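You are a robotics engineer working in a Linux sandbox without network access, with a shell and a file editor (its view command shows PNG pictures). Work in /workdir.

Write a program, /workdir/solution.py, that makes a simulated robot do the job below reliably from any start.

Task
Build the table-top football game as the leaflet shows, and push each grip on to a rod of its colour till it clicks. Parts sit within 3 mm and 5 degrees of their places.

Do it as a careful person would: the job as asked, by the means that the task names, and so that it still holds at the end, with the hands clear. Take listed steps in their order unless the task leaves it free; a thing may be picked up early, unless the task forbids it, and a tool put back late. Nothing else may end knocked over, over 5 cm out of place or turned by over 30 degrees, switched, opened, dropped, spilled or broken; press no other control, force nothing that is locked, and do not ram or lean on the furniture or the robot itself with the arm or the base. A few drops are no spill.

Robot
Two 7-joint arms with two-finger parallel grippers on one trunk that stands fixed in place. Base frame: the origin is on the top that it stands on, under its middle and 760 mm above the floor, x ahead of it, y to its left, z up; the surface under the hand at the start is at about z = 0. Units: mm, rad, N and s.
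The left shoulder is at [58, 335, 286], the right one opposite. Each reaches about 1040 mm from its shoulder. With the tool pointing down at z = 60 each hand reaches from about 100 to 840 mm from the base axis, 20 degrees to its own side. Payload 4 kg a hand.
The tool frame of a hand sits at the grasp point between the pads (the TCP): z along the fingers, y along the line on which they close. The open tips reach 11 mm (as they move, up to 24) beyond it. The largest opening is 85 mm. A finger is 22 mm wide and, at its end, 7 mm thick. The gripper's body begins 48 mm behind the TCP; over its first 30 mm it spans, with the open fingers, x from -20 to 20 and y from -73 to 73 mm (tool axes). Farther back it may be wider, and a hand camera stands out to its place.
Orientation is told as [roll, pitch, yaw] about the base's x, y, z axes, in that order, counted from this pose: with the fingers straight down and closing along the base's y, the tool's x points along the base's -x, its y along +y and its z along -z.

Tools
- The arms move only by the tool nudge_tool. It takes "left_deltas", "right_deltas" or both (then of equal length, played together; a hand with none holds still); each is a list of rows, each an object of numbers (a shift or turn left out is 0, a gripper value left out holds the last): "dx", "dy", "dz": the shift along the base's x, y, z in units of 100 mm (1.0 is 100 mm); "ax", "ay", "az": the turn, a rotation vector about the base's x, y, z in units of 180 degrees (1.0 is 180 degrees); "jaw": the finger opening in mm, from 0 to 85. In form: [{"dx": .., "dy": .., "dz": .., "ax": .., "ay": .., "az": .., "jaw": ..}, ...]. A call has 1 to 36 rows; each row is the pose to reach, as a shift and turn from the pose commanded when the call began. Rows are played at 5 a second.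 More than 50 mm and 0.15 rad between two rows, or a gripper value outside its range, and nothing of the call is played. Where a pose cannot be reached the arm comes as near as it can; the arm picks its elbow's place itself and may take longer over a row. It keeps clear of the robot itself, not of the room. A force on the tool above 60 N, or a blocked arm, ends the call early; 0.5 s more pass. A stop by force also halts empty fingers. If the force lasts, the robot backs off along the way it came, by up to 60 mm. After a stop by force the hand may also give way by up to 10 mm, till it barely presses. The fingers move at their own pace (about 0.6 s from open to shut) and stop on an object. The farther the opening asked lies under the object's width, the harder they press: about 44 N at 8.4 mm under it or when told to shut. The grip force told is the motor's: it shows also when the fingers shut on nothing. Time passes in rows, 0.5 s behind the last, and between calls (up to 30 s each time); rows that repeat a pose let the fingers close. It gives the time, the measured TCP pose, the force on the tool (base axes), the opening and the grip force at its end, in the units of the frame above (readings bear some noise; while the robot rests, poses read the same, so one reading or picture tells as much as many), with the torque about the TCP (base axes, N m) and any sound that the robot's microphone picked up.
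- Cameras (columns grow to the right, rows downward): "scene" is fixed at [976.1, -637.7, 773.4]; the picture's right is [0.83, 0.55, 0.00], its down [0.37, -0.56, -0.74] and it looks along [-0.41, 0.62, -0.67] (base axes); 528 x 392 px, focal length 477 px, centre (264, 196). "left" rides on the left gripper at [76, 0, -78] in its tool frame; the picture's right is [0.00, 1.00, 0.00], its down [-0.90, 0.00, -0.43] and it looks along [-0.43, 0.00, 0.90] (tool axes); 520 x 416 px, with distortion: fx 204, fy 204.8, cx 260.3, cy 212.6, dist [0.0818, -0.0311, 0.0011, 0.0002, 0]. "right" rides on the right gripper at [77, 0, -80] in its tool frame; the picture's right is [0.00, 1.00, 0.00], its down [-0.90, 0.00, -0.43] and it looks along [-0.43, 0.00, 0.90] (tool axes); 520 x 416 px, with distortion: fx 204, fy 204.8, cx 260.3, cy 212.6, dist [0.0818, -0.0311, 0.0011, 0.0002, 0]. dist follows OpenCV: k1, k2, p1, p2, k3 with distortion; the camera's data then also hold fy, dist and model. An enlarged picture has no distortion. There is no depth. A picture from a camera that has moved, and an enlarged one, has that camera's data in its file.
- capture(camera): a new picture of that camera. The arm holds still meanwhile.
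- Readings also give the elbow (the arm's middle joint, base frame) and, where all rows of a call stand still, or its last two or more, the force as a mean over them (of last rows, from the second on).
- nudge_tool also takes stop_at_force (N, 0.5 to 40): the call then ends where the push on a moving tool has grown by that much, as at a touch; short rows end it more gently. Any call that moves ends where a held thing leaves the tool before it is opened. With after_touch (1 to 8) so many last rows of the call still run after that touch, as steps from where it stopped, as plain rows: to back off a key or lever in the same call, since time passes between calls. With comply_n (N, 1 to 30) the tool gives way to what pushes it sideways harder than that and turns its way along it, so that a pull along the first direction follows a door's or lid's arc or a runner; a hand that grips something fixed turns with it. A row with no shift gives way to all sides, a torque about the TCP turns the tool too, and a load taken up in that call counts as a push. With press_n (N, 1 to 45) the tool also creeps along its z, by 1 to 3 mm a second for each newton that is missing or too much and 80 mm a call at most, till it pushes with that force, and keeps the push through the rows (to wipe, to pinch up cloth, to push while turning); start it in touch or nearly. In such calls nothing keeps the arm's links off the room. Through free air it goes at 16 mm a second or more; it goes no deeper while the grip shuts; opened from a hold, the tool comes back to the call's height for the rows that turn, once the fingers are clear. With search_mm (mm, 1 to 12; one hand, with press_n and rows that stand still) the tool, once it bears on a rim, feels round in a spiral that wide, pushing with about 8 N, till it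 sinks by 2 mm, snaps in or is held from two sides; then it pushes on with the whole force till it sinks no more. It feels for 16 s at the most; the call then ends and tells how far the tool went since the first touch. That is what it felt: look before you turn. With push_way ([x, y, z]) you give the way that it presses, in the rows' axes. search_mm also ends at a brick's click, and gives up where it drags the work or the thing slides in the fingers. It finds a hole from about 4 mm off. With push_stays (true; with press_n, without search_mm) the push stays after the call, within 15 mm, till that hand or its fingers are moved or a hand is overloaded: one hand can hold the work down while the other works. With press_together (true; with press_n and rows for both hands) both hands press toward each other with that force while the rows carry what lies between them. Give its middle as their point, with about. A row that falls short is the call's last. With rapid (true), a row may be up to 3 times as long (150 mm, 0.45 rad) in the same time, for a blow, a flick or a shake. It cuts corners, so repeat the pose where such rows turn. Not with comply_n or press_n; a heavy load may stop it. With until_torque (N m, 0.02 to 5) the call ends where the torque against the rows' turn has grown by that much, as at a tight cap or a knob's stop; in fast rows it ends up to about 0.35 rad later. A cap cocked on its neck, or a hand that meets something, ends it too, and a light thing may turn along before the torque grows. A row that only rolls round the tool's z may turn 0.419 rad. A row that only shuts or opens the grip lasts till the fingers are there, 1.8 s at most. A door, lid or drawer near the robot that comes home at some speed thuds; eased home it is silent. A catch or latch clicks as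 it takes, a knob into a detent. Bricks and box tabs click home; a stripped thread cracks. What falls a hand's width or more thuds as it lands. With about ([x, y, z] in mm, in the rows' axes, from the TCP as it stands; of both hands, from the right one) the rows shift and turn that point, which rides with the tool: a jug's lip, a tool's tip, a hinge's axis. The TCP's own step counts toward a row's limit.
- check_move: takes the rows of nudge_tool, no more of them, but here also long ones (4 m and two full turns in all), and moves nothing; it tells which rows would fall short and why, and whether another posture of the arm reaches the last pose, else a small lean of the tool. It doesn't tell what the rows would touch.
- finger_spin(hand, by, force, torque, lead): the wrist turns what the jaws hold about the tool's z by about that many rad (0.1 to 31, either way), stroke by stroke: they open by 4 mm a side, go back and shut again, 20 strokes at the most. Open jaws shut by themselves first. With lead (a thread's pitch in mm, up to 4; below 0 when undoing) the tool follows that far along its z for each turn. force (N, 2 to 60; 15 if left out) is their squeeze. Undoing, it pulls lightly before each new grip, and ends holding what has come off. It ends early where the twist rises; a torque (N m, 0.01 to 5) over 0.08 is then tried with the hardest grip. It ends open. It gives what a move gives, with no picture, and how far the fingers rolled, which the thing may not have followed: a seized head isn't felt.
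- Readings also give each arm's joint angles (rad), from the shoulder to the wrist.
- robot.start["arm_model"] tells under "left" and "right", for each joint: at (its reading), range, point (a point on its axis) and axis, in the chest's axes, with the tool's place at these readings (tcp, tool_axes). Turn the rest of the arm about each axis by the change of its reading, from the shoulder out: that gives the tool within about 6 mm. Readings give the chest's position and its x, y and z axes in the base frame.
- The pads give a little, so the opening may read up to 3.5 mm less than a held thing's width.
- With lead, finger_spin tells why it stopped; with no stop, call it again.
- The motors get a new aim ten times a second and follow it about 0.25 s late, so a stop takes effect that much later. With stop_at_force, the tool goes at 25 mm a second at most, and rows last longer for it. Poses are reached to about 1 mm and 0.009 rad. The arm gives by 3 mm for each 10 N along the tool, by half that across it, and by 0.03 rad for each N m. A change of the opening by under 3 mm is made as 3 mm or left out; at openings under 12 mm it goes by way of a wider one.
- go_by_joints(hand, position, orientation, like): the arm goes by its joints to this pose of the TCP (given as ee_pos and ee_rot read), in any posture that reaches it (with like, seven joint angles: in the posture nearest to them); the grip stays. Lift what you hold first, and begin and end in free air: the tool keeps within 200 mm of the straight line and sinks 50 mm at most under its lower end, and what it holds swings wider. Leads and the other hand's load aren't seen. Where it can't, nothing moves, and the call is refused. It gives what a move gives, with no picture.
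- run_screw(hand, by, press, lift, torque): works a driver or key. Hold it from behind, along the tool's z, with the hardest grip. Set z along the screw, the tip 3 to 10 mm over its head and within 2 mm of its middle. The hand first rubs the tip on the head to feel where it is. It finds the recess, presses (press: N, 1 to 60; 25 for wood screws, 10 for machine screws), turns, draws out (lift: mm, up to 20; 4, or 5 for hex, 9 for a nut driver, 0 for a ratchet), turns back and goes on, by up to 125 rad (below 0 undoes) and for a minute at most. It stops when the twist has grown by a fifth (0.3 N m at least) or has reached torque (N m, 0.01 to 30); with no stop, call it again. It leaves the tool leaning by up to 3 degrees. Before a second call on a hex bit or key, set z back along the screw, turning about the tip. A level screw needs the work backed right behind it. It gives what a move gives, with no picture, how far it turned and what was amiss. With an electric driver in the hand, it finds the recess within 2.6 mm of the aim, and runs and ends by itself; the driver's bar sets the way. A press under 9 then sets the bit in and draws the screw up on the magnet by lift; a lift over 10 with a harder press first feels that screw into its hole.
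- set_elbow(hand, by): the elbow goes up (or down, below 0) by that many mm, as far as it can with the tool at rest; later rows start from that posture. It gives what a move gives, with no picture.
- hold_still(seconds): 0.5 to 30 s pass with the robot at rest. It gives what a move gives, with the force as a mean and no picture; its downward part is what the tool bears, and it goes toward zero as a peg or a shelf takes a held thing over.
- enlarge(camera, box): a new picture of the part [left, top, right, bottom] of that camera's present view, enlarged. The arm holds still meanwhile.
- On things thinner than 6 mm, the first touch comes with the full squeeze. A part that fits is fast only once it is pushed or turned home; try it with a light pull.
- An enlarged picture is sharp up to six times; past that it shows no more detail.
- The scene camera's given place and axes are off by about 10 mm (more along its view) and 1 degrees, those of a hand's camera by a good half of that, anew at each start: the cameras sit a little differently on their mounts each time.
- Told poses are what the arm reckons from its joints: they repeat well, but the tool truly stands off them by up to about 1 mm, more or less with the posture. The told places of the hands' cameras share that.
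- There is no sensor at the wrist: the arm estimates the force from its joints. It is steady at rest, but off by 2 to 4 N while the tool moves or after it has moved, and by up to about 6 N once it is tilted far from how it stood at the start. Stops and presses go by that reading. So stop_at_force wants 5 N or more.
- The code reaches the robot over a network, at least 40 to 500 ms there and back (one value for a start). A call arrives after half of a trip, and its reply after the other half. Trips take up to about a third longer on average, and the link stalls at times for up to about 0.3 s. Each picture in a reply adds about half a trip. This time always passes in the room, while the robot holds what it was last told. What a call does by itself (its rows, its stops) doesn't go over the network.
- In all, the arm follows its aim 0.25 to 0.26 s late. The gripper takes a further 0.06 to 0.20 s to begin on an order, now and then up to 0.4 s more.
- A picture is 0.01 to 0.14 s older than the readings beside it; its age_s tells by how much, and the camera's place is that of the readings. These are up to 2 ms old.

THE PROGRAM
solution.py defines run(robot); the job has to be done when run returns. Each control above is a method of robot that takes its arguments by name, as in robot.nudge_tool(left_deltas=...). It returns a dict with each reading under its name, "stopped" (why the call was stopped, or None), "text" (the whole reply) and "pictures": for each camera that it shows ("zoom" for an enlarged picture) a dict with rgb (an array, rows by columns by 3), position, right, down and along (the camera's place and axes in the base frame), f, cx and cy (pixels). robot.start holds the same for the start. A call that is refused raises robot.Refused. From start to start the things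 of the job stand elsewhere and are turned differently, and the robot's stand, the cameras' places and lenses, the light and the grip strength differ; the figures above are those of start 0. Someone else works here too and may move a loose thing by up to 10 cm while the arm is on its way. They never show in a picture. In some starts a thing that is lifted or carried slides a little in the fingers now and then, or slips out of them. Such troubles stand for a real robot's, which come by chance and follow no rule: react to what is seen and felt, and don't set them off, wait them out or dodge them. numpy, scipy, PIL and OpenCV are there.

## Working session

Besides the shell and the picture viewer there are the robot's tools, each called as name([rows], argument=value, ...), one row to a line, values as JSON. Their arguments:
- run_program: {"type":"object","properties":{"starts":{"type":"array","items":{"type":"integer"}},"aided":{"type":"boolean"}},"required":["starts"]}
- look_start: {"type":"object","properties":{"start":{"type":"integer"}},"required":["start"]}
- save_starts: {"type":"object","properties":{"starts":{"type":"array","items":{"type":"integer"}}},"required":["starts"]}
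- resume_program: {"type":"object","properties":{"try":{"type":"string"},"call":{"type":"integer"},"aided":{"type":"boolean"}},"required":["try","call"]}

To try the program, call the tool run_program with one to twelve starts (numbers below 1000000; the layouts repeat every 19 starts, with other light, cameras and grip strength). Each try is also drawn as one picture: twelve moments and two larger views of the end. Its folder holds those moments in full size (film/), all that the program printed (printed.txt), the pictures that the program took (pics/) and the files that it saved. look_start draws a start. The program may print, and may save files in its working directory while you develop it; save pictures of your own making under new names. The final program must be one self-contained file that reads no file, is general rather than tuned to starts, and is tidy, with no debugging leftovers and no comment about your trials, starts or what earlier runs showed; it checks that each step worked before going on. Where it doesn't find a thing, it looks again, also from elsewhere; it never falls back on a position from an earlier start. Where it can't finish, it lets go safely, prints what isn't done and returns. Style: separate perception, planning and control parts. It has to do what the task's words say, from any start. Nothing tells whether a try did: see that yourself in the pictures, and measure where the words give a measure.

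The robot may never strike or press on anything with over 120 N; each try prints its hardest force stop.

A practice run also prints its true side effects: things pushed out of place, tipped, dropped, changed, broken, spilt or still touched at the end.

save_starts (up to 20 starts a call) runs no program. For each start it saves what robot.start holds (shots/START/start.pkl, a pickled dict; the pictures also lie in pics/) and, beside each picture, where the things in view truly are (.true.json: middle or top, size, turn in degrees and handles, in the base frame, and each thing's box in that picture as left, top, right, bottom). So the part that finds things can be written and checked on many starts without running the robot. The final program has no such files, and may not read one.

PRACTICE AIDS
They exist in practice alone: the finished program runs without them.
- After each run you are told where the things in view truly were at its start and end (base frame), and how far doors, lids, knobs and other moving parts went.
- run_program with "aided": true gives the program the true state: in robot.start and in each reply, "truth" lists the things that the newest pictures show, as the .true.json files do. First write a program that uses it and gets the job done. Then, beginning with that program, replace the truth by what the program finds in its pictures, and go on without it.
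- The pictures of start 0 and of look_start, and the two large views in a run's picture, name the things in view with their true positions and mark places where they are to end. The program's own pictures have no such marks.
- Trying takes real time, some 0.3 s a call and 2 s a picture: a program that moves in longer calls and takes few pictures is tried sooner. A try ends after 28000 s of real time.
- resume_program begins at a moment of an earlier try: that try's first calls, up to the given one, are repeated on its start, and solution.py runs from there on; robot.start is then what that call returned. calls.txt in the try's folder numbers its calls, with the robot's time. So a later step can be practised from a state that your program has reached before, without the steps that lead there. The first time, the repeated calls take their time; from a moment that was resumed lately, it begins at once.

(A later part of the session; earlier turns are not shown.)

```bash
cd /workdir && ls -la . src runs && wc -l src/*.py && cat src/a_geometry.py src/b_kit.py src/c_hand.py
```

```text
.:
total 96
drwxr-xr-x  8 agent agent 4096 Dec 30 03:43 .
drwxr-xr-x 22 root  root  4096 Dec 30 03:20 ..
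-rw-r--r--  1 agent agent  176 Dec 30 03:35 D0.npy
-rw-r--r--  1 agent agent  576 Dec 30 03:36 X1.npy
-rw-r--r--  1 agent agent 1630 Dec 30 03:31 exp.py
-rw-r--r--  1 agent agent 1624 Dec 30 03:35 geo1.py
-rw-r--r--  1 agent agent  713 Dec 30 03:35 geo2.py
-rw-r--r--  1 agent agent 2653 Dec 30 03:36 geo3.py
-rw-r--r--  1 agent agent 2511 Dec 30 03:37 geo4.py
-rw-r--r--  1 agent agent 2021 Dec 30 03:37 geo5.py
-rw-r--r--  1 agent agent 2997 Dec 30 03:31 kin0.py
-rw-r--r--  1 agent agent 2447 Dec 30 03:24 lib0.py
-rw-r--r--  1 agent agent  490 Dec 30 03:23 mont.py
-rw-r--r--  1 agent agent  619 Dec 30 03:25 mz.py
drwxr-xr-x  2 agent agent 4096 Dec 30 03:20 pics
drwxr-xr-x  7 agent agent 4096 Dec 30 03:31 runs
drwxr-xr-x 21 agent agent 4096 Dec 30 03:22 shots
-rw-r--r--  1 agent agent 7074 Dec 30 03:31 solution.py
drwxr-xr-x  2 agent agent 4096 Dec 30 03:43 src
drwxr-xr-x  3 agent agent 4096 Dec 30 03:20 start0
-rw-r--r--  1 agent agent 1220 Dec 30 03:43 t_fit.py
-rw-r--r--  1 agent agent 1157 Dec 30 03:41 t_ik.py
drwxr-xr-x  2 agent agent 4096 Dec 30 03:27 v

runs:
total 28
drwxr-xr-x 7 agent agent 4096 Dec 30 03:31 .
drwxr-xr-x 8 agent agent 4096 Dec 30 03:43 ..
drwxr-xr-x 3 agent agent 4096 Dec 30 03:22 002_start1
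drwxr-xr-x 4 agent agent 4096 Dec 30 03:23 003_start6
drwxr-xr-x 4 agent agent 4096 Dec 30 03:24 004_start6
drwxr-xr-x 4 agent agent 4096 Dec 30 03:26 005_start6
drwxr-xr-x 4 agent agent 4096 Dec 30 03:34 006_start6

src:
total 44
drwxr-xr-x 2 agent agent  4096 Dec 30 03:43 .
drwxr-xr-x 8 agent agent  4096 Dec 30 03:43 ..
-rw-r--r-- 1 agent agent  3633 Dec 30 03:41 a_geometry.py
-rw-r--r-- 1 agent agent  5884 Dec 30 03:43 b_kit.py
-rw-r--r-- 1 agent agent  1730 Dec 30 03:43 c_hand.py
-rw-r--r-- 1 agent agent  3573 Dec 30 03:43 d_view.py
-rw-r--r-- 1 agent agent 11674 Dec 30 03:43 e_fit.py
-rw-r--r-- 1 agent agent  3949 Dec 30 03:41 f_arm.py
  121 src/a_geometry.py
  117 src/b_kit.py
   38 src/c_hand.py
   68 src/d_view.py
  208 src/e_fit.py
   71 src/f_arm.py
  623 total
"""Builds the table-top football game in the order of its leaflet.

Lengths are in mm, angles in rad unless a name says otherwise, and a pose is a 4 x 4 matrix.
The parts of this file: geometry, the kit, the hand, perception, planning, control, the job.
"""
import itertools
from collections import namedtuple

import cv2
import numpy as np
from scipy import ndimage
from scipy.optimize import least_squares
from scipy.spatial.transform import Rotation


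class Trouble(Exception):
    """A step did not work; the text says why."""


# ======================================================================================
# Geometry
# ======================================================================================

X, Y, Z = np.eye(3)


def pose(rotation=np.eye(3), position=(0, 0, 0)):
    matrix = np.eye(4)
    matrix[:3, :3], matrix[:3, 3] = rotation, position
    return matrix


def shift(x=0.0, y=0.0, z=0.0):
    return pose(position=(x, y, z))


def turn(axis, degrees):
    return pose(Rotation.from_rotvec(np.radians(degrees) * axis).as_matrix())


def inverse(matrix):
    return pose(matrix[:3, :3].T, -matrix[:3, :3].T @ matrix[:3, 3])


def apply(matrix, points):
    return np.asarray(points, float) @ matrix[:3, :3].T + matrix[:3, 3]


def from_vector(vector):
    """The pose of a shift and a rotation vector, six numbers in all."""
    return pose(Rotation.from_rotvec(vector[3:]).as_matrix(), vector[:3])


def to_vector(matrix):
    return np.r_[matrix[:3, 3], Rotation.from_matrix(matrix[:3, :3]).as_rotvec()]


def moved(matrix, offset):
    """The pose shifted along the base's axes."""
    return pose(position=offset) @ matrix


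def apart(a, b):
    """The distance and the angle (degrees) between two poses."""
    vector = to_vector(inverse(a) @ b)
    return np.linalg.norm(vector[:3]), np.degrees(np.linalg.norm(vector[3:]))


def between(a, b, share):
    return a @ from_vector(to_vector(inverse(a) @ b) * share)


def heading(vector):
    """The direction of a vector as seen from above, in degrees."""
    return np.degrees(np.arctan2(vector[1], vector[0]))


def unit(vectors):
    return vectors / np.maximum(np.linalg.norm(vectors, axis=-1, keepdims=True), 1e-9)


def corners(xs, ys, zs):
    return np.array(list(itertools.product(xs, ys, zs)), float)


def ring(radius, count=32):
    angles = np.arange(count) * 2 * np.pi / count
    return radius * np.c_[np.cos(angles), np.sin(angles)]


def lathed(*stations):
    """Points of a round body along x, from (x, radius) pairs."""
    return np.vstack([np.c_[np.full(32, x), ring(radius)] for x, radius in stations])


class Box(namedtuple("Box", "frame half")):
    """A box, given by the pose of its middle and half of its size."""

    @classmethod
    def spanning(cls, xs, ys, zs):
        low, high = np.sort([xs, ys, zs], axis=1).T
        return cls(pose(position=(low + high) / 2), (high - low) / 2)

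    def placed(self, matrix):
        return Box(matrix @ self.frame, self.half)

    def corners(self):
        return apply(self.frame, corners(*[(-h, h) for h in self.half]))

    def edge_points(self, spacing):
        """Points along the twelve edges."""
        axes = [np.linspace(-h, h, int(2 * h / spacing) + 2) for h in self.half]
        grid = corners(*axes)
        return apply(self.frame, grid[np.isclose(np.abs(grid), self.half).sum(1) >= 2])

    def distance(self, points):
        """How far points lie outside of the box; below 0 within it."""
        over = np.abs(apply(inverse(self.frame), points)) - self.half
        return np.linalg.norm(np.maximum(over, 0), axis=-1) + np.minimum(over.max(-1), 0)


# ======================================================================================
# The kit: the shapes of its parts, and where the leaflet puts them
# ======================================================================================

Solid = namedtuple("Solid", "colour points")  # a convex piece whose outline can be seen


class Kind:
    """One sort of thing, in its own axes: z is up, x is its long way."""

    def __init__(self, name, colour, boxes, solids=(), lines=(), rest=0.0):
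        self.name, self.colour, self.boxes, self.rest = name, colour, boxes, rest
        self.solids = solids or [Solid(colour, box.corners()) for box in boxes]
        self.lines = np.array(lines, float).reshape(-1, 2, 3)  # white lines: their two ends
        self.points = np.vstack([box.corners() for box in boxes])
        self.size = np.ptp(self.points, axis=0)


FLOOR_Z, WALL_Z, PIN_Z, ROD_Z = 12.1, 54.0, 82.0, 49.0
PIN_X, PIN_Y = 143.0, 80.0
GOAL_AREA_X = 123.2
ROD_TIP, ROD_TAIL, COLLAR_X = 123.0, -107.0, 62.5
GRIP_HALF, GRIP_RADIUS, GRIP_DEPTH = 20.0, 8.0, 20.0


def case_kind():
    """The case: x runs from the red end to the blue one, the origin is on the table."""
    lines = [((0, -72), (0, -27)), ((0, -20), (0, 20)), ((0, 27), (0, 72))]
    boxes = [Box.spanning((-150, 150), (-85, 85), (0, FLOOR_Z)), Box.spanning((-176, 176), (-36, 36), (0, FLOOR_Z))]
    for end in (-1, 1):
        arc = [(23.3 * end * np.cos(a), 23.3 * np.sin(a)) for a in np.linspace(-1.35, 1.35, 19)]
        lines += list(zip(arc, arc[1:])) + [((107.2 * end, -31), (107.2 * end, 31))]
        boxes.append(Box.spanning((-150, 150), (75 * end, 85 * end), (0, WALL_Z)))
        for side in (-1, 1):
            lines.append(((110 * end, 33.7 * side), (136 * end, 33.7 * side)))
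            boxes.append(Box.spanning((140 * end, 150 * end), (28 * side, 75 * side), (0, WALL_Z)))
            boxes.append(Box.spanning((-2.5, 2.5), (-2.5, 2.5), (WALL_Z, PIN_Z)).placed(shift(PIN_X * end, PIN_Y * side)))
    kind = Kind("case", "green", boxes, lines=np.pad(lines, ((0, 0), (0, 0), (0, 1)), constant_values=FLOOR_Z))
    kind.solids = []
    return kind


def goal_kind():
    """A goal: its mouth faces -x, and the two ribs of each side take the end wall between them."""
    height = (-20.5, 20.5)
    boxes = [Box.spanning((-16.9, 16.9), (-27.5, 27.5), height)]
    boxes += [Box.spanning(xs, (27 * side, 32 * side), height) for xs in ((-16.9, -13.4), (-2.6, 1.1)) for side in (-1, 1)]
    net = [((x, y - 1, 20.4), (x, y + 1, 20.4)) for x in -5.9 + 4.0 * np.arange(5) for y in -19.8 + 4.4 * np.arange(10)]
    net += [((x - 1, y, 20.4), (x + 1, y, 20.4)) for x in -7.9 + 4.0 * np.arange(6) for y in -17.6 + 4.4 * np.arange(9)]
    return Kind("goal", "white", boxes, lines=net, rest=20.5)


def strip_kind(name, colour, length):
    """A side rail or an end bar, with a hole near each end."""
    box = Box.spanning((-length / 2, length / 2), (-8, 8), (-6, 6))
    holes = [Solid("hole", np.c_[ring(3.0) + (end * (length / 2 - 9), 0), np.full(32, 6)]) for end in (-1, 1)]
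    return Kind(name, colour, [box], [Solid(colour, box.corners())] + holes, rest=6.0)


def rod_kind(name, colour, men):
    """A rod: the origin is midway between its collars, and the end that takes the grip is at +x."""
    boxes = [Box.spanning((ROD_TAIL, ROD_TIP), (-3, 3), (-3, 3))]
    solids = [Solid("steel", lathed((ROD_TAIL + 1, 3), (ROD_TIP - 1, 3), (ROD_TIP, 2)))]
    for x in (-COLLAR_X, COLLAR_X):
        boxes.append(Box.spanning((x - 2.5, x + 2.5), (-6, 6), (-6, 6)))
        solids.append(Solid("black", lathed((x - 2.5, 6), (x + 2.5, 6))))
    for x in men:
        boxes.append(Box.spanning((x - 6, x + 6), (-6, 6), (-33, 17)))
        solids.append(Solid(colour, rounded((12, 12, 28), 2.5) + (x, 0, 3)))
        solids.append(Solid(colour, rounded((10, 8, 26), 1.0) + (x, 0, -20)))
    kind = Kind(name, colour, boxes, solids, rest=42.0)
    kind.men = men
    return kind


def rounded(size, radius):
    """Points of a box with rounded edges."""
    ball = radius * unit(corners(*[(0, 0.5, 1)] * 3)[1:])
    return np.vstack([(np.array(size) / 2 - radius + ball) * signs for signs in corners(*[(-1, 1)] * 3)])


def grip_kind(colour):
    """A grip: its hole is at -x, and its other end is bevelled."""
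    body = lathed((-GRIP_HALF, GRIP_RADIUS), (GRIP_HALF - 2, GRIP_RADIUS), (GRIP_HALF, GRIP_RADIUS - 2))
    box = Box.spanning((-GRIP_HALF, GRIP_HALF), *[(-GRIP_RADIUS, GRIP_RADIUS)] * 2)
    return Kind(colour + " grip", colour, [box], [Solid(colour, body)], rest=GRIP_RADIUS)


def leaflet_kind():
    """The leaflet on its stand: its lower edge is the y axis, and it leans back towards -x."""
    board = Box.spanning((-3, 0), (-210, 210), (0, 297)).placed(turn(Y, -27))
    foot = Box.spanning((-193, 0), (-210, 210), (0, 4))
    return Kind("leaflet", "white", [board, foot], [Solid("white", board.corners())])


CASE, GOAL, LEAFLET = case_kind(), goal_kind(), leaflet_kind()
HOLDER = Kind("rod holder", "brown", [Box.spanning((-85, 85), (-88, 88), (0, 45))])
RAIL = strip_kind("side rail", "brown", 304)
RED_BAR, BLUE_BAR = strip_kind("red end bar", "red", 178), strip_kind("blue end bar", "blue", 178)
RED_DEFENCE, RED_ATTACK = rod_kind("red defence rod", "red", (-27, 27)), rod_kind("red attack rod", "red", (-42, 0, 42))
BLUE_DEFENCE, BLUE_ATTACK = rod_kind("blue defence rod", "blue", (-27, 27)), rod_kind("blue attack rod", "blue", (-42, 0, 42))
RED_GRIP, BLUE_GRIP = grip_kind("red"), grip_kind("blue")
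STRIPS = (RAIL, RED_BAR, BLUE_BAR)
RODS = (RED_DEFENCE, RED_ATTACK, BLUE_DEFENCE, BLUE_ATTACK)
GRIPS = (RED_GRIP, BLUE_GRIP)


class Thing:
    """A thing in the room, with what is believed of it."""

    def __init__(self, kind, where):
        self.kind, self.pose = kind, where

    def boxes(self):
        return [box.placed(self.pose) for box in self.kind.boxes]


# ======================================================================================
# The hand: its shape in the tool's axes
# ======================================================================================

SIDES = ("left", "right")
TOOL_DOWN = turn(Y, 180)  # the pose from which the robot counts roll, pitch and yaw
CAMERA_MOUNT = shift(77.0, 0, -79.65) @ turn(Y, -25.5) @ turn(Z, 90)  # as the robot reckons it
FINGER_HALF, LINK_RADIUS, FULLY_OPEN = 11.0, 48.0, 85.0


def tip_reach(opening):
    """How far the fingertips reach beyond the TCP; they swing back as they open."""
    return np.sqrt(57.15 ** 2 - (opening / 2 - 4.6) ** 2) - 32.85


def finger_boxes(opening):
    """Both fingers, from their tips to the gripper's body."""
    tip, boxes = tip_reach(opening), []
    for side in (-1, 1):
        for half, inner, outer, front, back in ((FINGER_HALF, 0, 7.5, 0, 14), (FINGER_HALF, 0, 15, 14, 38),
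                                                (19.5, 6, 32, 38, tip + 48)):
            boxes.append(Box.spanning((-half, half), side * (opening / 2 + np.array([inner, outer])), (tip - back, tip - front)))
    return boxes


def body_box():
    return Box.spanning((-38, 38), (-45, 45), (-150, -48))


def hand_spheres(opening):
    """Spheres that cover the hand, as centres and radii; the fingers' edges are points."""
    points = np.vstack([box.edge_points(5 if i % 3 < 2 else 12) for i, box in enumerate(finger_boxes(opening))])
    bulk = [(0, y, -66, 21) for y in (-52, -26, 0, 26, 52)] + [(0, 0, z, 44) for z in (-100, -130, -160)]
    bulk += [(84, 0, -96, 36), (50, 0, -115, 32)]
    spheres = np.vstack([np.c_[points, np.zeros(len(points))], bulk])
    return spheres[:, :3], spheres[:, 3]
```

```bash
cd /workdir && cat src/d_view.py src/e_fit.py src/f_arm.py t_fit.py
```

```text
# ======================================================================================
# Perception
# ======================================================================================

class View:
    """One picture without distortion, and the camera that took it."""

    def __init__(self, picture, correction=np.eye(4)):
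        axes = np.column_stack([picture["right"], picture["down"], picture["along"]])
        self.told = pose(Rotation.from_matrix(axes).as_matrix(), picture["position"])
        self.camera = self.told @ correction
        self.focal, self.centre = picture["f"], np.array([picture["cx"], picture["cy"]]) - 0.5
        self.image = cv2.GaussianBlur(picture["rgb"].astype(np.float32), (0, 0), 0.7)
        self.hidden = np.zeros(self.image.shape[:2], bool)
        self._masks = {}

    def project(self, points):
        """Pixels of points, and how many pixels a millimetre spans there."""
        local = apply(inverse(self.camera), points)
        scale = self.focal / np.maximum(local[..., 2], 1.0)
        return local[..., :2] * scale[..., None] + self.centre, scale

    def on_level(self, pixels, z):
        """The points at height z that pixels show."""
        rays = np.c_[(np.atleast_2d(pixels) - self.centre) / self.focal, np.ones(len(np.atleast_2d(pixels)))]
        rays = rays @ self.camera[:3, :3].T
        return self.camera[:3, 3] + rays * ((z - self.camera[2, 3]) / np.minimum(rays[:, 2:], -0.05))

    def cover(self, solids, margin):
        """Which pixels convex solids (arrays of points) cover, with a margin in mm."""
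        mask = np.zeros(self.hidden.shape, np.uint8)
        for points in solids:
            pixels, scale = self.project(points)
            if np.median(scale) < self.focal / 10:
                hull = cv2.convexHull(np.clip(pixels, -2e4, 2e4).round().astype(np.int32))
                cv2.fillConvexPoly(mask, hull, 1)
                cv2.polylines(mask, [hull], True, 1, int(min(2 * margin * np.median(scale), 200)) + 1)
        return mask > 0

    def mask(self, colour):
        """Which pixels have a colour."""
        if colour not in self._masks:
            self._masks[colour] = colour_mask(self.image, colour)
        return self._masks[colour]

    def read(self, layer, pixels, outside=0.0):
        """The values of a layer of this picture at pixels."""
        grid = np.asarray(pixels, np.float32).reshape(len(pixels), -1, 2)
        values = cv2.remap(layer.astype(np.float32, copy=False), grid, None, cv2.INTER_LINEAR, borderValue=[outside] * 3)
        return values.reshape(np.shape(pixels)[:-1] + layer.shape[2:])


def colour_mask(image, colour):
    red, green, blue = np.log(image + 8).transpose(2, 0, 1)
    warm, yellow, light = red - green, green - blue, image.mean(2)
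    rules = {
        "red": lambda: (warm - yellow > 0.42) & (warm > 0.42),
        "blue": lambda: (yellow < -0.15) & (warm + yellow < -0.35),
        "green": lambda: (warm < -0.15) & (yellow > 0.12),
        "white": lambda: (warm + yellow < 0.45) & (np.abs(warm) < 0.25) & (yellow > -0.2) & (light > 70),
        "brown": lambda: (warm - yellow > -0.03) & (warm - yellow < 0.5) & (warm > 0.25) & (light > 20) & (light < 130),
        "black": lambda: (np.abs(warm + yellow) < 0.35) & (np.abs(warm) < 0.2) & (light < 85),
        "steel": lambda: (np.abs(warm + yellow) < 0.5) & (np.abs(warm) < 0.25) & (light > 45),
        "hole": lambda: light < 0.8 * ndimage.median_filter(light[::4, ::4], 25).repeat(4, 0).repeat(4, 1)[:len(light), :light.shape[1]],
    }
    return rules[colour]()


# ---- Fitting a known shape to a picture ------------------------------------------------

Fit = namedtuple("Fit", "pose information support seen")
Leeway = namedtuple("Leeway", "frame spread")  # how far a pose may be off, in the axes of a frame


def on_table(where):
    return Leeway(pose(position=where[:3, 3]), (60, 60, 0.8, 0.003, 0.003, 1))


def anywhere(where):
    return Leeway(pose(position=where[:3, 3]), (60, 60, 30, 0.3, 0.3, 1))


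def in_fingers(tool, opening):
    return Leeway(tool @ shift(z=tip_reach(opening) - 6), (15, 0.8, 15, 0.015, 0.4, 0.015))


def outline_samples(view, kind, where):
    """Points on the outlines of a thing's solids: the points, their outward normals, and colours."""
    hulls = []
    for solid in kind.solids:
        points = apply(where, solid.points)
        pixels = view.project(points)[0].astype(np.float32)
        order = cv2.convexHull(pixels, returnPoints=False)[:, 0]
        hulls.append((solid.colour, points[order], pixels[order]))
    samples = []
    for colour, points, pixels in hulls:
        ends, steps = np.roll(points, -1, 0), np.roll(pixels, -1, 0) - pixels
        lengths = np.linalg.norm(ends - points, axis=1) * np.minimum(view.project(points)[1], view.project(ends)[1])
        lengths = np.minimum(lengths, np.linalg.norm(steps, axis=1))
        marks = np.r_[0, np.cumsum(lengths)]
        along = np.arange(0.5, marks[-1], max(2.0 if colour == "hole" else 4.0, marks[-1] / 600))
        edge = np.searchsorted(marks, along) - 1
        spots = points[edge] + (ends - points)[edge] * ((along - marks[edge]) / lengths[edge])[:, None]
        normals = unit(steps[edge] @ [[0, -1], [1, 0]])
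        beyond = view.project(spots)[0] + 1.5 * normals
        free = np.ones(len(spots), bool)
        for other_colour, _, other in hulls:
            if other is not pixels and "hole" not in (colour, other_colour) and (other_colour != "steel" or colour == "black"):
                free &= ~within(other, beyond)
        samples.append((spots[free], normals[free], colour))
    return samples


def within(hull, pixels):
    normals = (np.roll(hull, -1, 0) - hull) @ [[0, -1], [1, 0]]
    return (pixels @ normals.T < (hull * normals).sum(1)).all(1)


def line_samples(view, kind, where):
    """Points on a thing's white lines, and the lines' normals in the picture."""
    lines = apply(where, kind.lines)
    counts = (np.linalg.norm(lines[:, 1] - lines[:, 0], axis=1) / 2.5).astype(int).clip(1)
    index = np.repeat(np.arange(len(lines)), counts)
    shares = np.concatenate([(np.arange(n) + 0.5) / n for n in counts])[:, None]
    ends = view.project(lines)[0]
    return lines[index, 0] * (1 - shares) + lines[index, 1] * shares, unit((ends[:, 1] - ends[:, 0]) @ [[0, -1], [1, 0]])[index]


def measure_offsets(view, points, normals, colour, reach):
    """How far along each normal (pixels) the picture shows the edge or line; NaN where it shows none."""
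    pixels, scale = view.project(points)
    limits = np.maximum(reach * scale, 2.5)[:, None]
    width = max(0.7 * np.median(scale), 0.8)
    steps = np.arange(-1, 1.001, 1 / np.ceil(2 * min(limits.max(), 90) + 8 * width + 8))
    steps *= (len(steps) - 1) / 4
    grid = pixels[:, None] + steps[:, None] * normals[:, None]
    if colour == "line":
        profile = view.read(view.image.min(2), grid)
        strength = -ndimage.gaussian_filter1d(profile, 2 * width, order=2) * (2 * width) ** 2
        merit = strength * (strength > 0.09 * profile) * (strength > 5)
    else:
        strength = np.linalg.norm(ndimage.gaussian_filter1d(np.sqrt(view.read(view.image, grid)), 1.6, axis=1, order=1), axis=2)
        coloured = view.read(view.mask(colour), grid)
        merit = strength * (strength > 0.06) * (np.roll(coloured, 4, 1) > 0.5) * (1 - 0.8 * np.roll(coloured, -5, 1))
    peak = (strength >= np.roll(strength, 1, 1)) & (strength > np.roll(strength, -1, 1)) & (np.abs(steps) <= limits)
    merit = merit * peak * (1 - 0.6 * (steps / limits) ** 2)
    best, rows = merit.argmax(1).clip(1, len(steps) - 2), np.arange(len(points))
    before, here, after = (strength[rows, best + k] for k in (-1, 0, 1))
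    offsets = steps[best] + 0.25 * (before - after) / np.minimum(before - 2 * here + after, -1e-9)
    return np.where(merit[rows, best] > 0, offsets, np.nan)


def fit(view, kind, start, leeway, cover=(), reaches=(5, 3, 1.5, 0.8, 0.6)):
    """The pose at which a thing's outlines and lines match the picture best.

    Solids in cover hide what lies behind them. Of the result, support is the share of the outline
    that the picture bears out, and seen the share that is in view."""
    hidden = view.hidden | view.cover(cover, 1.5)
    hidden[[0, 1, 2, -3, -2, -1]] = hidden[:, [0, 1, 2, -3, -2, -1]] = True
    hidden = hidden.astype(np.float32)
    prior = np.diag(1 / np.square(leeway.spread))
    anchor, change = inverse(leeway.frame) @ start, np.zeros(6)
    where, information, support, seen = start, prior, 0.0, 0.0
    for reach in reaches:
        groups = outline_samples(view, kind, where)
        if len(kind.lines) and (not groups or reach < 2):
            groups.append((*line_samples(view, kind, where), "line"))
        total, found = sum(len(group[0]) for group in groups), []
        for points, normals, colour in groups:
            shown = view.read(hidden, view.project(points)[0], 1.0) < 0.1 if len(points) else []
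            if np.any(shown):
                points, normals = points[shown], normals[shown]
                found.append((points, normals, measure_offsets(view, points, normals, colour, reach)))
        if not found:
            break
        points, normals, offsets = (np.concatenate(column) for column in zip(*found))
        seen, valid = len(points) / total, np.isfinite(offsets)
        if valid.sum() < 8:
            return Fit(where, prior, 0.0, seen)
        local, normals = apply(inverse(where), points[valid]), normals[valid]
        aims = view.project(points[valid])[0] + offsets[valid, None] * normals
        for tolerance in reach * np.array([1.0, 0.6, 0.4, 0.3]):
            points = apply(where, local)
            pixels, scale = view.project(points)
            misses = ((aims - pixels) * normals).sum(1)
            slopes = np.c_[normals, -(normals * (pixels - view.centre)).sum(1) / view.focal] * scale[:, None]
            slopes = slopes @ view.camera[:3, :3].T @ leeway.frame[:3, :3]
            slopes = np.c_[slopes, np.cross(apply(inverse(leeway.frame), points) - change[:3], slopes)]
            weights = 1 / (1 + (misses / np.maximum(tolerance * scale, 0.5)) ** 2) ** 2
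            weights *= min(1, 80 / len(points)) / (0.3 ** 2 + (0.06 * scale) ** 2)
            information = slopes.T @ (slopes * weights[:, None]) + prior
            step = np.linalg.solve(information, slopes.T @ (weights * misses) - prior @ change)
            change = np.r_[change[:3] + step[:3], (Rotation.from_rotvec(step[3:]) * Rotation.from_rotvec(change[3:])).as_rotvec()]
            where = leeway.frame @ from_vector(change) @ anchor
        support = np.sum(np.abs(misses) < np.maximum(0.4 * scale, 1.0)) / len(valid)
    return Fit(where, information, support, seen)


# ---- Finding things in a picture -------------------------------------------------------

def footprints(view, mask, length, width, levels, around, radius, least=0.45):
    """Where a box of that size stands on the table with the mask's colour: (score, pose), best first."""
    cell = max(2.0, width / 12)
    ticks = np.arange(-radius, radius, cell)
    grid = np.stack(np.meshgrid(ticks + around[0], ticks + around[1]), -1)
    layers = [view.read(mask, view.project(np.dstack([grid, np.full(grid.shape[:2], z)]))[0]) for z in levels]
    ground, rim = np.min(layers, 0), 5.0
    inner = [int(side / cell / 2 - 0.4) * 2 + 1 for side in (length, width)]
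    outer = [side + 2 * int(np.ceil(rim / cell)) for side in inner]
    share = np.prod(inner) / np.prod(outer)
    count, labels, stats, _ = cv2.connectedComponentsWithStats(cv2.dilate((ground > 0.5).astype(np.uint8), np.ones((3, 3))))
    found = []
    for left, top, wide, high, area in stats[1:]:
        if area < 0.4 * np.prod(inner) or np.hypot(wide, high) < 0.55 * inner[0]:
            continue
        middle, span = (float(left + wide / 2), float(top + high / 2)), int(np.hypot(wide, high) + outer[0] / 2)
        for angle in np.arange(0, 180, np.clip(300 / length, 1.5, 6)):
            warp = cv2.getRotationMatrix2D(middle, angle, 1.0) + [[0, 0, span / 2 - middle[0]], [0, 0, span / 2 - middle[1]]]
            turned = cv2.warpAffine(ground, warp, (span, span))
            inside, both = (cv2.blur(turned, tuple(size), borderType=cv2.BORDER_CONSTANT) for size in (inner, outer))
            score = inside - (both - share * inside) / (1 - share)
            if score.max() > least:
                peaks = (score > least) & (score == cv2.dilate(score, np.ones((inner[1], inner[0]), np.uint8)))
                for row, column in np.argwhere(peaks)[:12]:
                    spot = (cv2.invertAffineTransform(warp) @ [column, row, 1]) * cell + ticks[0] + around[:2]
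                    found.append((score[row, column], shift(*spot) @ turn(Z, angle)))
    best = []
    for score, where in sorted(found, key=lambda entry: -entry[0]):
        if all(np.any(np.abs(apply(inverse(other), where[:3, 3])[:2]) > (0.8 * length, 0.9 * width)) for _, other in best):
            best.append((score, where))
    return best


def share_of(view, colour, points):
    """The share of points that lie on a colour."""
    return view.read(view.mask(colour), view.project(points)[0]).mean()


def spot_case(view, around, radius):
    """Roughly where the case is, from its green pitch and coloured goal areas; None if not in view."""
    found = footprints(view, view.mask("green") | view.mask("red") | view.mask("blue"), 280, 150, [FLOOR_Z], around, radius, 0.3)
    middle = corners(np.linspace(-90, 90, 9), np.linspace(-45, 45, 5), [FLOOR_Z])
    area = corners(np.linspace(90, 150, 9), np.linspace(-40, 40, 9), [FLOOR_Z])
    for _, where in found:
        if share_of(view, "green", apply(where, middle)) > 0.35:
            ways = [where, where @ turn(Z, 180)]
            return max(ways, key=lambda way: share_of(view, "blue", apply(way, area)) + share_of(view, "red", apply(way, area * (-1, 1, 1))))
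    return None


def case_cover(where):
    """The walls of the case, which hide parts of its pitch."""
    return [box.placed(where).corners() for box in CASE.boxes[2:]]


def solve_mount(views, fits):
    """How the camera truly sits on its mount, from views of the case that the hand took turned in several ways."""
    arm_error = np.diag(np.square([0.25, 0.25, 0.25, 0.001, 0.001, 0.001]))
    whiten = [np.linalg.cholesky(np.linalg.inv(np.linalg.inv(found.information) + arm_error)).T for found in fits]
    seen = [inverse(view.camera) @ found.pose for view, found in zip(views, fits)]

    def case_of(unknown):
        return shift(*unknown[6:9]) @ turn(Z, unknown[9])

    def misses(unknown):
        case, rows = case_of(unknown), [unknown[:3] / 15, unknown[3:6] / 0.02, unknown[8:9] / 0.4]
        for view, local, weight in zip(views, seen, whiten):
            where = view.told @ from_vector(unknown[:6]) @ local
            rows.append(weight @ np.r_[where[:3, 3] - case[:3, 3], Rotation.from_matrix(where[:3, :3] @ case[:3, :3].T).as_rotvec()])
        return np.concatenate(rows)

    last = fits[-1].pose
    result = least_squares(misses, np.r_[np.zeros(6), last[:2, 3], 0, heading(last[:3, 0])], x_scale="jac")
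    return from_vector(result.x[:6]), case_of(result.x), np.abs(result.fun).max()


class Arm:
    """The kinematics of one arm. All methods take many postures or poses at once."""

    MARGINS = np.array([0.2, 0.2, 0.2, 0.1, 0.25, 0.12, 0.2])  # kept to the joints' ends
    LEAST_BEND = {3: 0.45, 5: 0.25}  # elbow and wrist are not stretched further than this
    SWIVELS = (-0.3, 0.3, -0.9, 0.9)  # readings of the third joint, the best first

    def __init__(self, model, start):
        chest = pose(np.array(start["chest axes"]).T, start["chest position"])
        self.known = np.array(model["at"])
        self.low, self.high = np.array(model["range"]).T + [self.MARGINS, -self.MARGINS]
        for joint, bend in self.LEAST_BEND.items():
            self.low[joint] = bend
        self.points = apply(chest, model["point"])
        self.axes = unit(np.array(model["axis"]) @ chest[:3, :3].T)
        self.tool = chest @ pose(np.array(model["tool_axes"]).T, model["tcp"])
        self.wrist = apply(inverse(self.tool), self.points[5])
        self.shoulder = self.points[1]

    def forward(self, postures):
        """The joints' points and axes, and the tool's pose."""
        rotation, offset = np.tile(np.eye(3), (len(postures), 1, 1)), 0.0
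        points, axes = [], []
        for point, axis, angles in zip(self.points, self.axes, (postures - self.known).T):
            points.append(rotation @ point + offset)
            axes.append(rotation @ axis)
            rotation = rotation @ Rotation.from_rotvec(np.outer(angles, axis)).as_matrix()
            offset = points[-1] - rotation @ point
        frames = np.tile(np.eye(4), (len(postures), 1, 1))
        frames[:, :3, :3], frames[:, :3, 3] = rotation, offset
        return np.stack(points, 1), np.stack(axes, 1), frames @ self.tool

    def solve(self, tools, swivels):
        """Postures with the elbow up that reach the poses, and which of them are fit for use."""
        wrists = tools[:, :3, :3] @ self.wrist + tools[:, :3, 3]
        postures = np.tile([0, 0.6, 0, 1.4, 0, 0, 0.0], (len(tools), 1))
        postures[:, 2] = swivels
        points, axes, _ = self.forward(postures)
        postures[:, 0] = self._angle(points[:, 5] - self.shoulder, wrists - self.shoulder, axes[:, 0])
        for _ in range(10):
            points, axes, _ = self.forward(postures)
            miss = wrists - points[:, 5]
            rates = np.cross(axes, points[:, 5:6] - points)[:, [0, 1, 3]]
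            normal = rates @ rates.transpose(0, 2, 1) + 50 * np.eye(3)
            step = np.linalg.solve(normal, rates @ miss[..., None])[..., 0]
            postures[:, [0, 1, 3]] += step / np.maximum(1, np.abs(step).max(1, keepdims=True) / 0.5)
        last_axis = tools[:, :3, :3] @ (self.tool[:3, :3].T @ self.axes[6])
        axes = self.forward(postures)[1]
        hinge = unit(np.cross(axes[:, 6], last_axis))
        postures[:, 4] = self._angle(axes[:, 5], hinge, axes[:, 4])
        postures[:, 5] = self._angle(axes[:, 6], last_axis, hinge)
        postures[:, 6] = self._angle(self.forward(postures)[2][:, :3, 0], tools[:, :3, 0], last_axis)
        return postures, (np.linalg.norm(miss, axis=1) < 1) & (self.slack(postures) > 0)

    def slack(self, postures):
        """How far the nearest joint is from the end of its working range."""
        return np.minimum(postures - self.low, self.high - postures).min(-1)

    def spheres(self, postures):
        """Centres of spheres (LINK_RADIUS) that cover the links up to the gripper."""
        points = self.forward(postures)[0]
        links = [(0, 1, 3), (1, 3, 8), (3, 5, 6), (5, 6, 4)]
        return np.concatenate([np.linspace(points[:, a], points[:, b], n, axis=1) for a, b, n in links], 1)

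    @staticmethod
    def _angle(start, end, axis):
        """The turn about an axis that takes one direction to another."""
        start, end = (v - axis * (v * axis).sum(1, keepdims=True) for v in (start, end))
        return np.arctan2((np.cross(start, end) * axis).sum(1), (start * end).sum(1))


import glob,pickle,time
for f in 'a_geometry b_kit c_hand d_view e_fit'.split(): exec(open(f'src/{f}.py').read())
np.set_printoptions(precision=3,suppress=True,linewidth=200)
L=pickle.load(open(glob.glob('runs/006*/views.pkl')[0],'rb'))
views=[];fits=[]
for i in range(0,15,3):
    v=View(L[i]['pic']); t=time.time()
    w=spot_case(v,np.array([550,0,0]),300); t1=time.time()
    f=fit(v,CASE,w,anywhere(w),case_cover(w),(12,6,3,1.5,0.8)); print(w[:2,3],heading(w[:3,0]),to_vector(f.pose),f.support,f.seen,np.sqrt(np.diag(np.linalg.inv(f.information))),t1-t,time.time()-t1)
    views.append(v);fits.append(f)
D,C,e=solve_mount(views,fits); print(to_vector(D),to_vector(C),e)
for i,k,w in [(27,GOAL,shift(484,351,20.5)@turn(Z,106)),(30,GOAL,shift(484,351,20.5)@turn(Z,106)),(31,GOAL,shift(484,351,20.5)@turn(Z,106)),(32,RED_BAR,shift(675,379,6)@turn(Z,179)),(35,RED_BAR,shift(675,379,6)@turn(Z,179)),(38,RED_BAR,shift(675,379,6)@turn(Z,179)),(41,RAIL,shift(484,286,6)@turn(Z,177))]:
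    v=View(L[i]['pic'],D)
    for lee in(on_table,anywhere):
        t=time.time(); f=fit(v,k,w,lee(w)); print(k.name,to_vector(f.pose),'%.2f %.2f'%(f.support,f.seen),np.sqrt(np.diag(np.linalg.inv(f.information))),'%.2f'%(time.time()-t))
```

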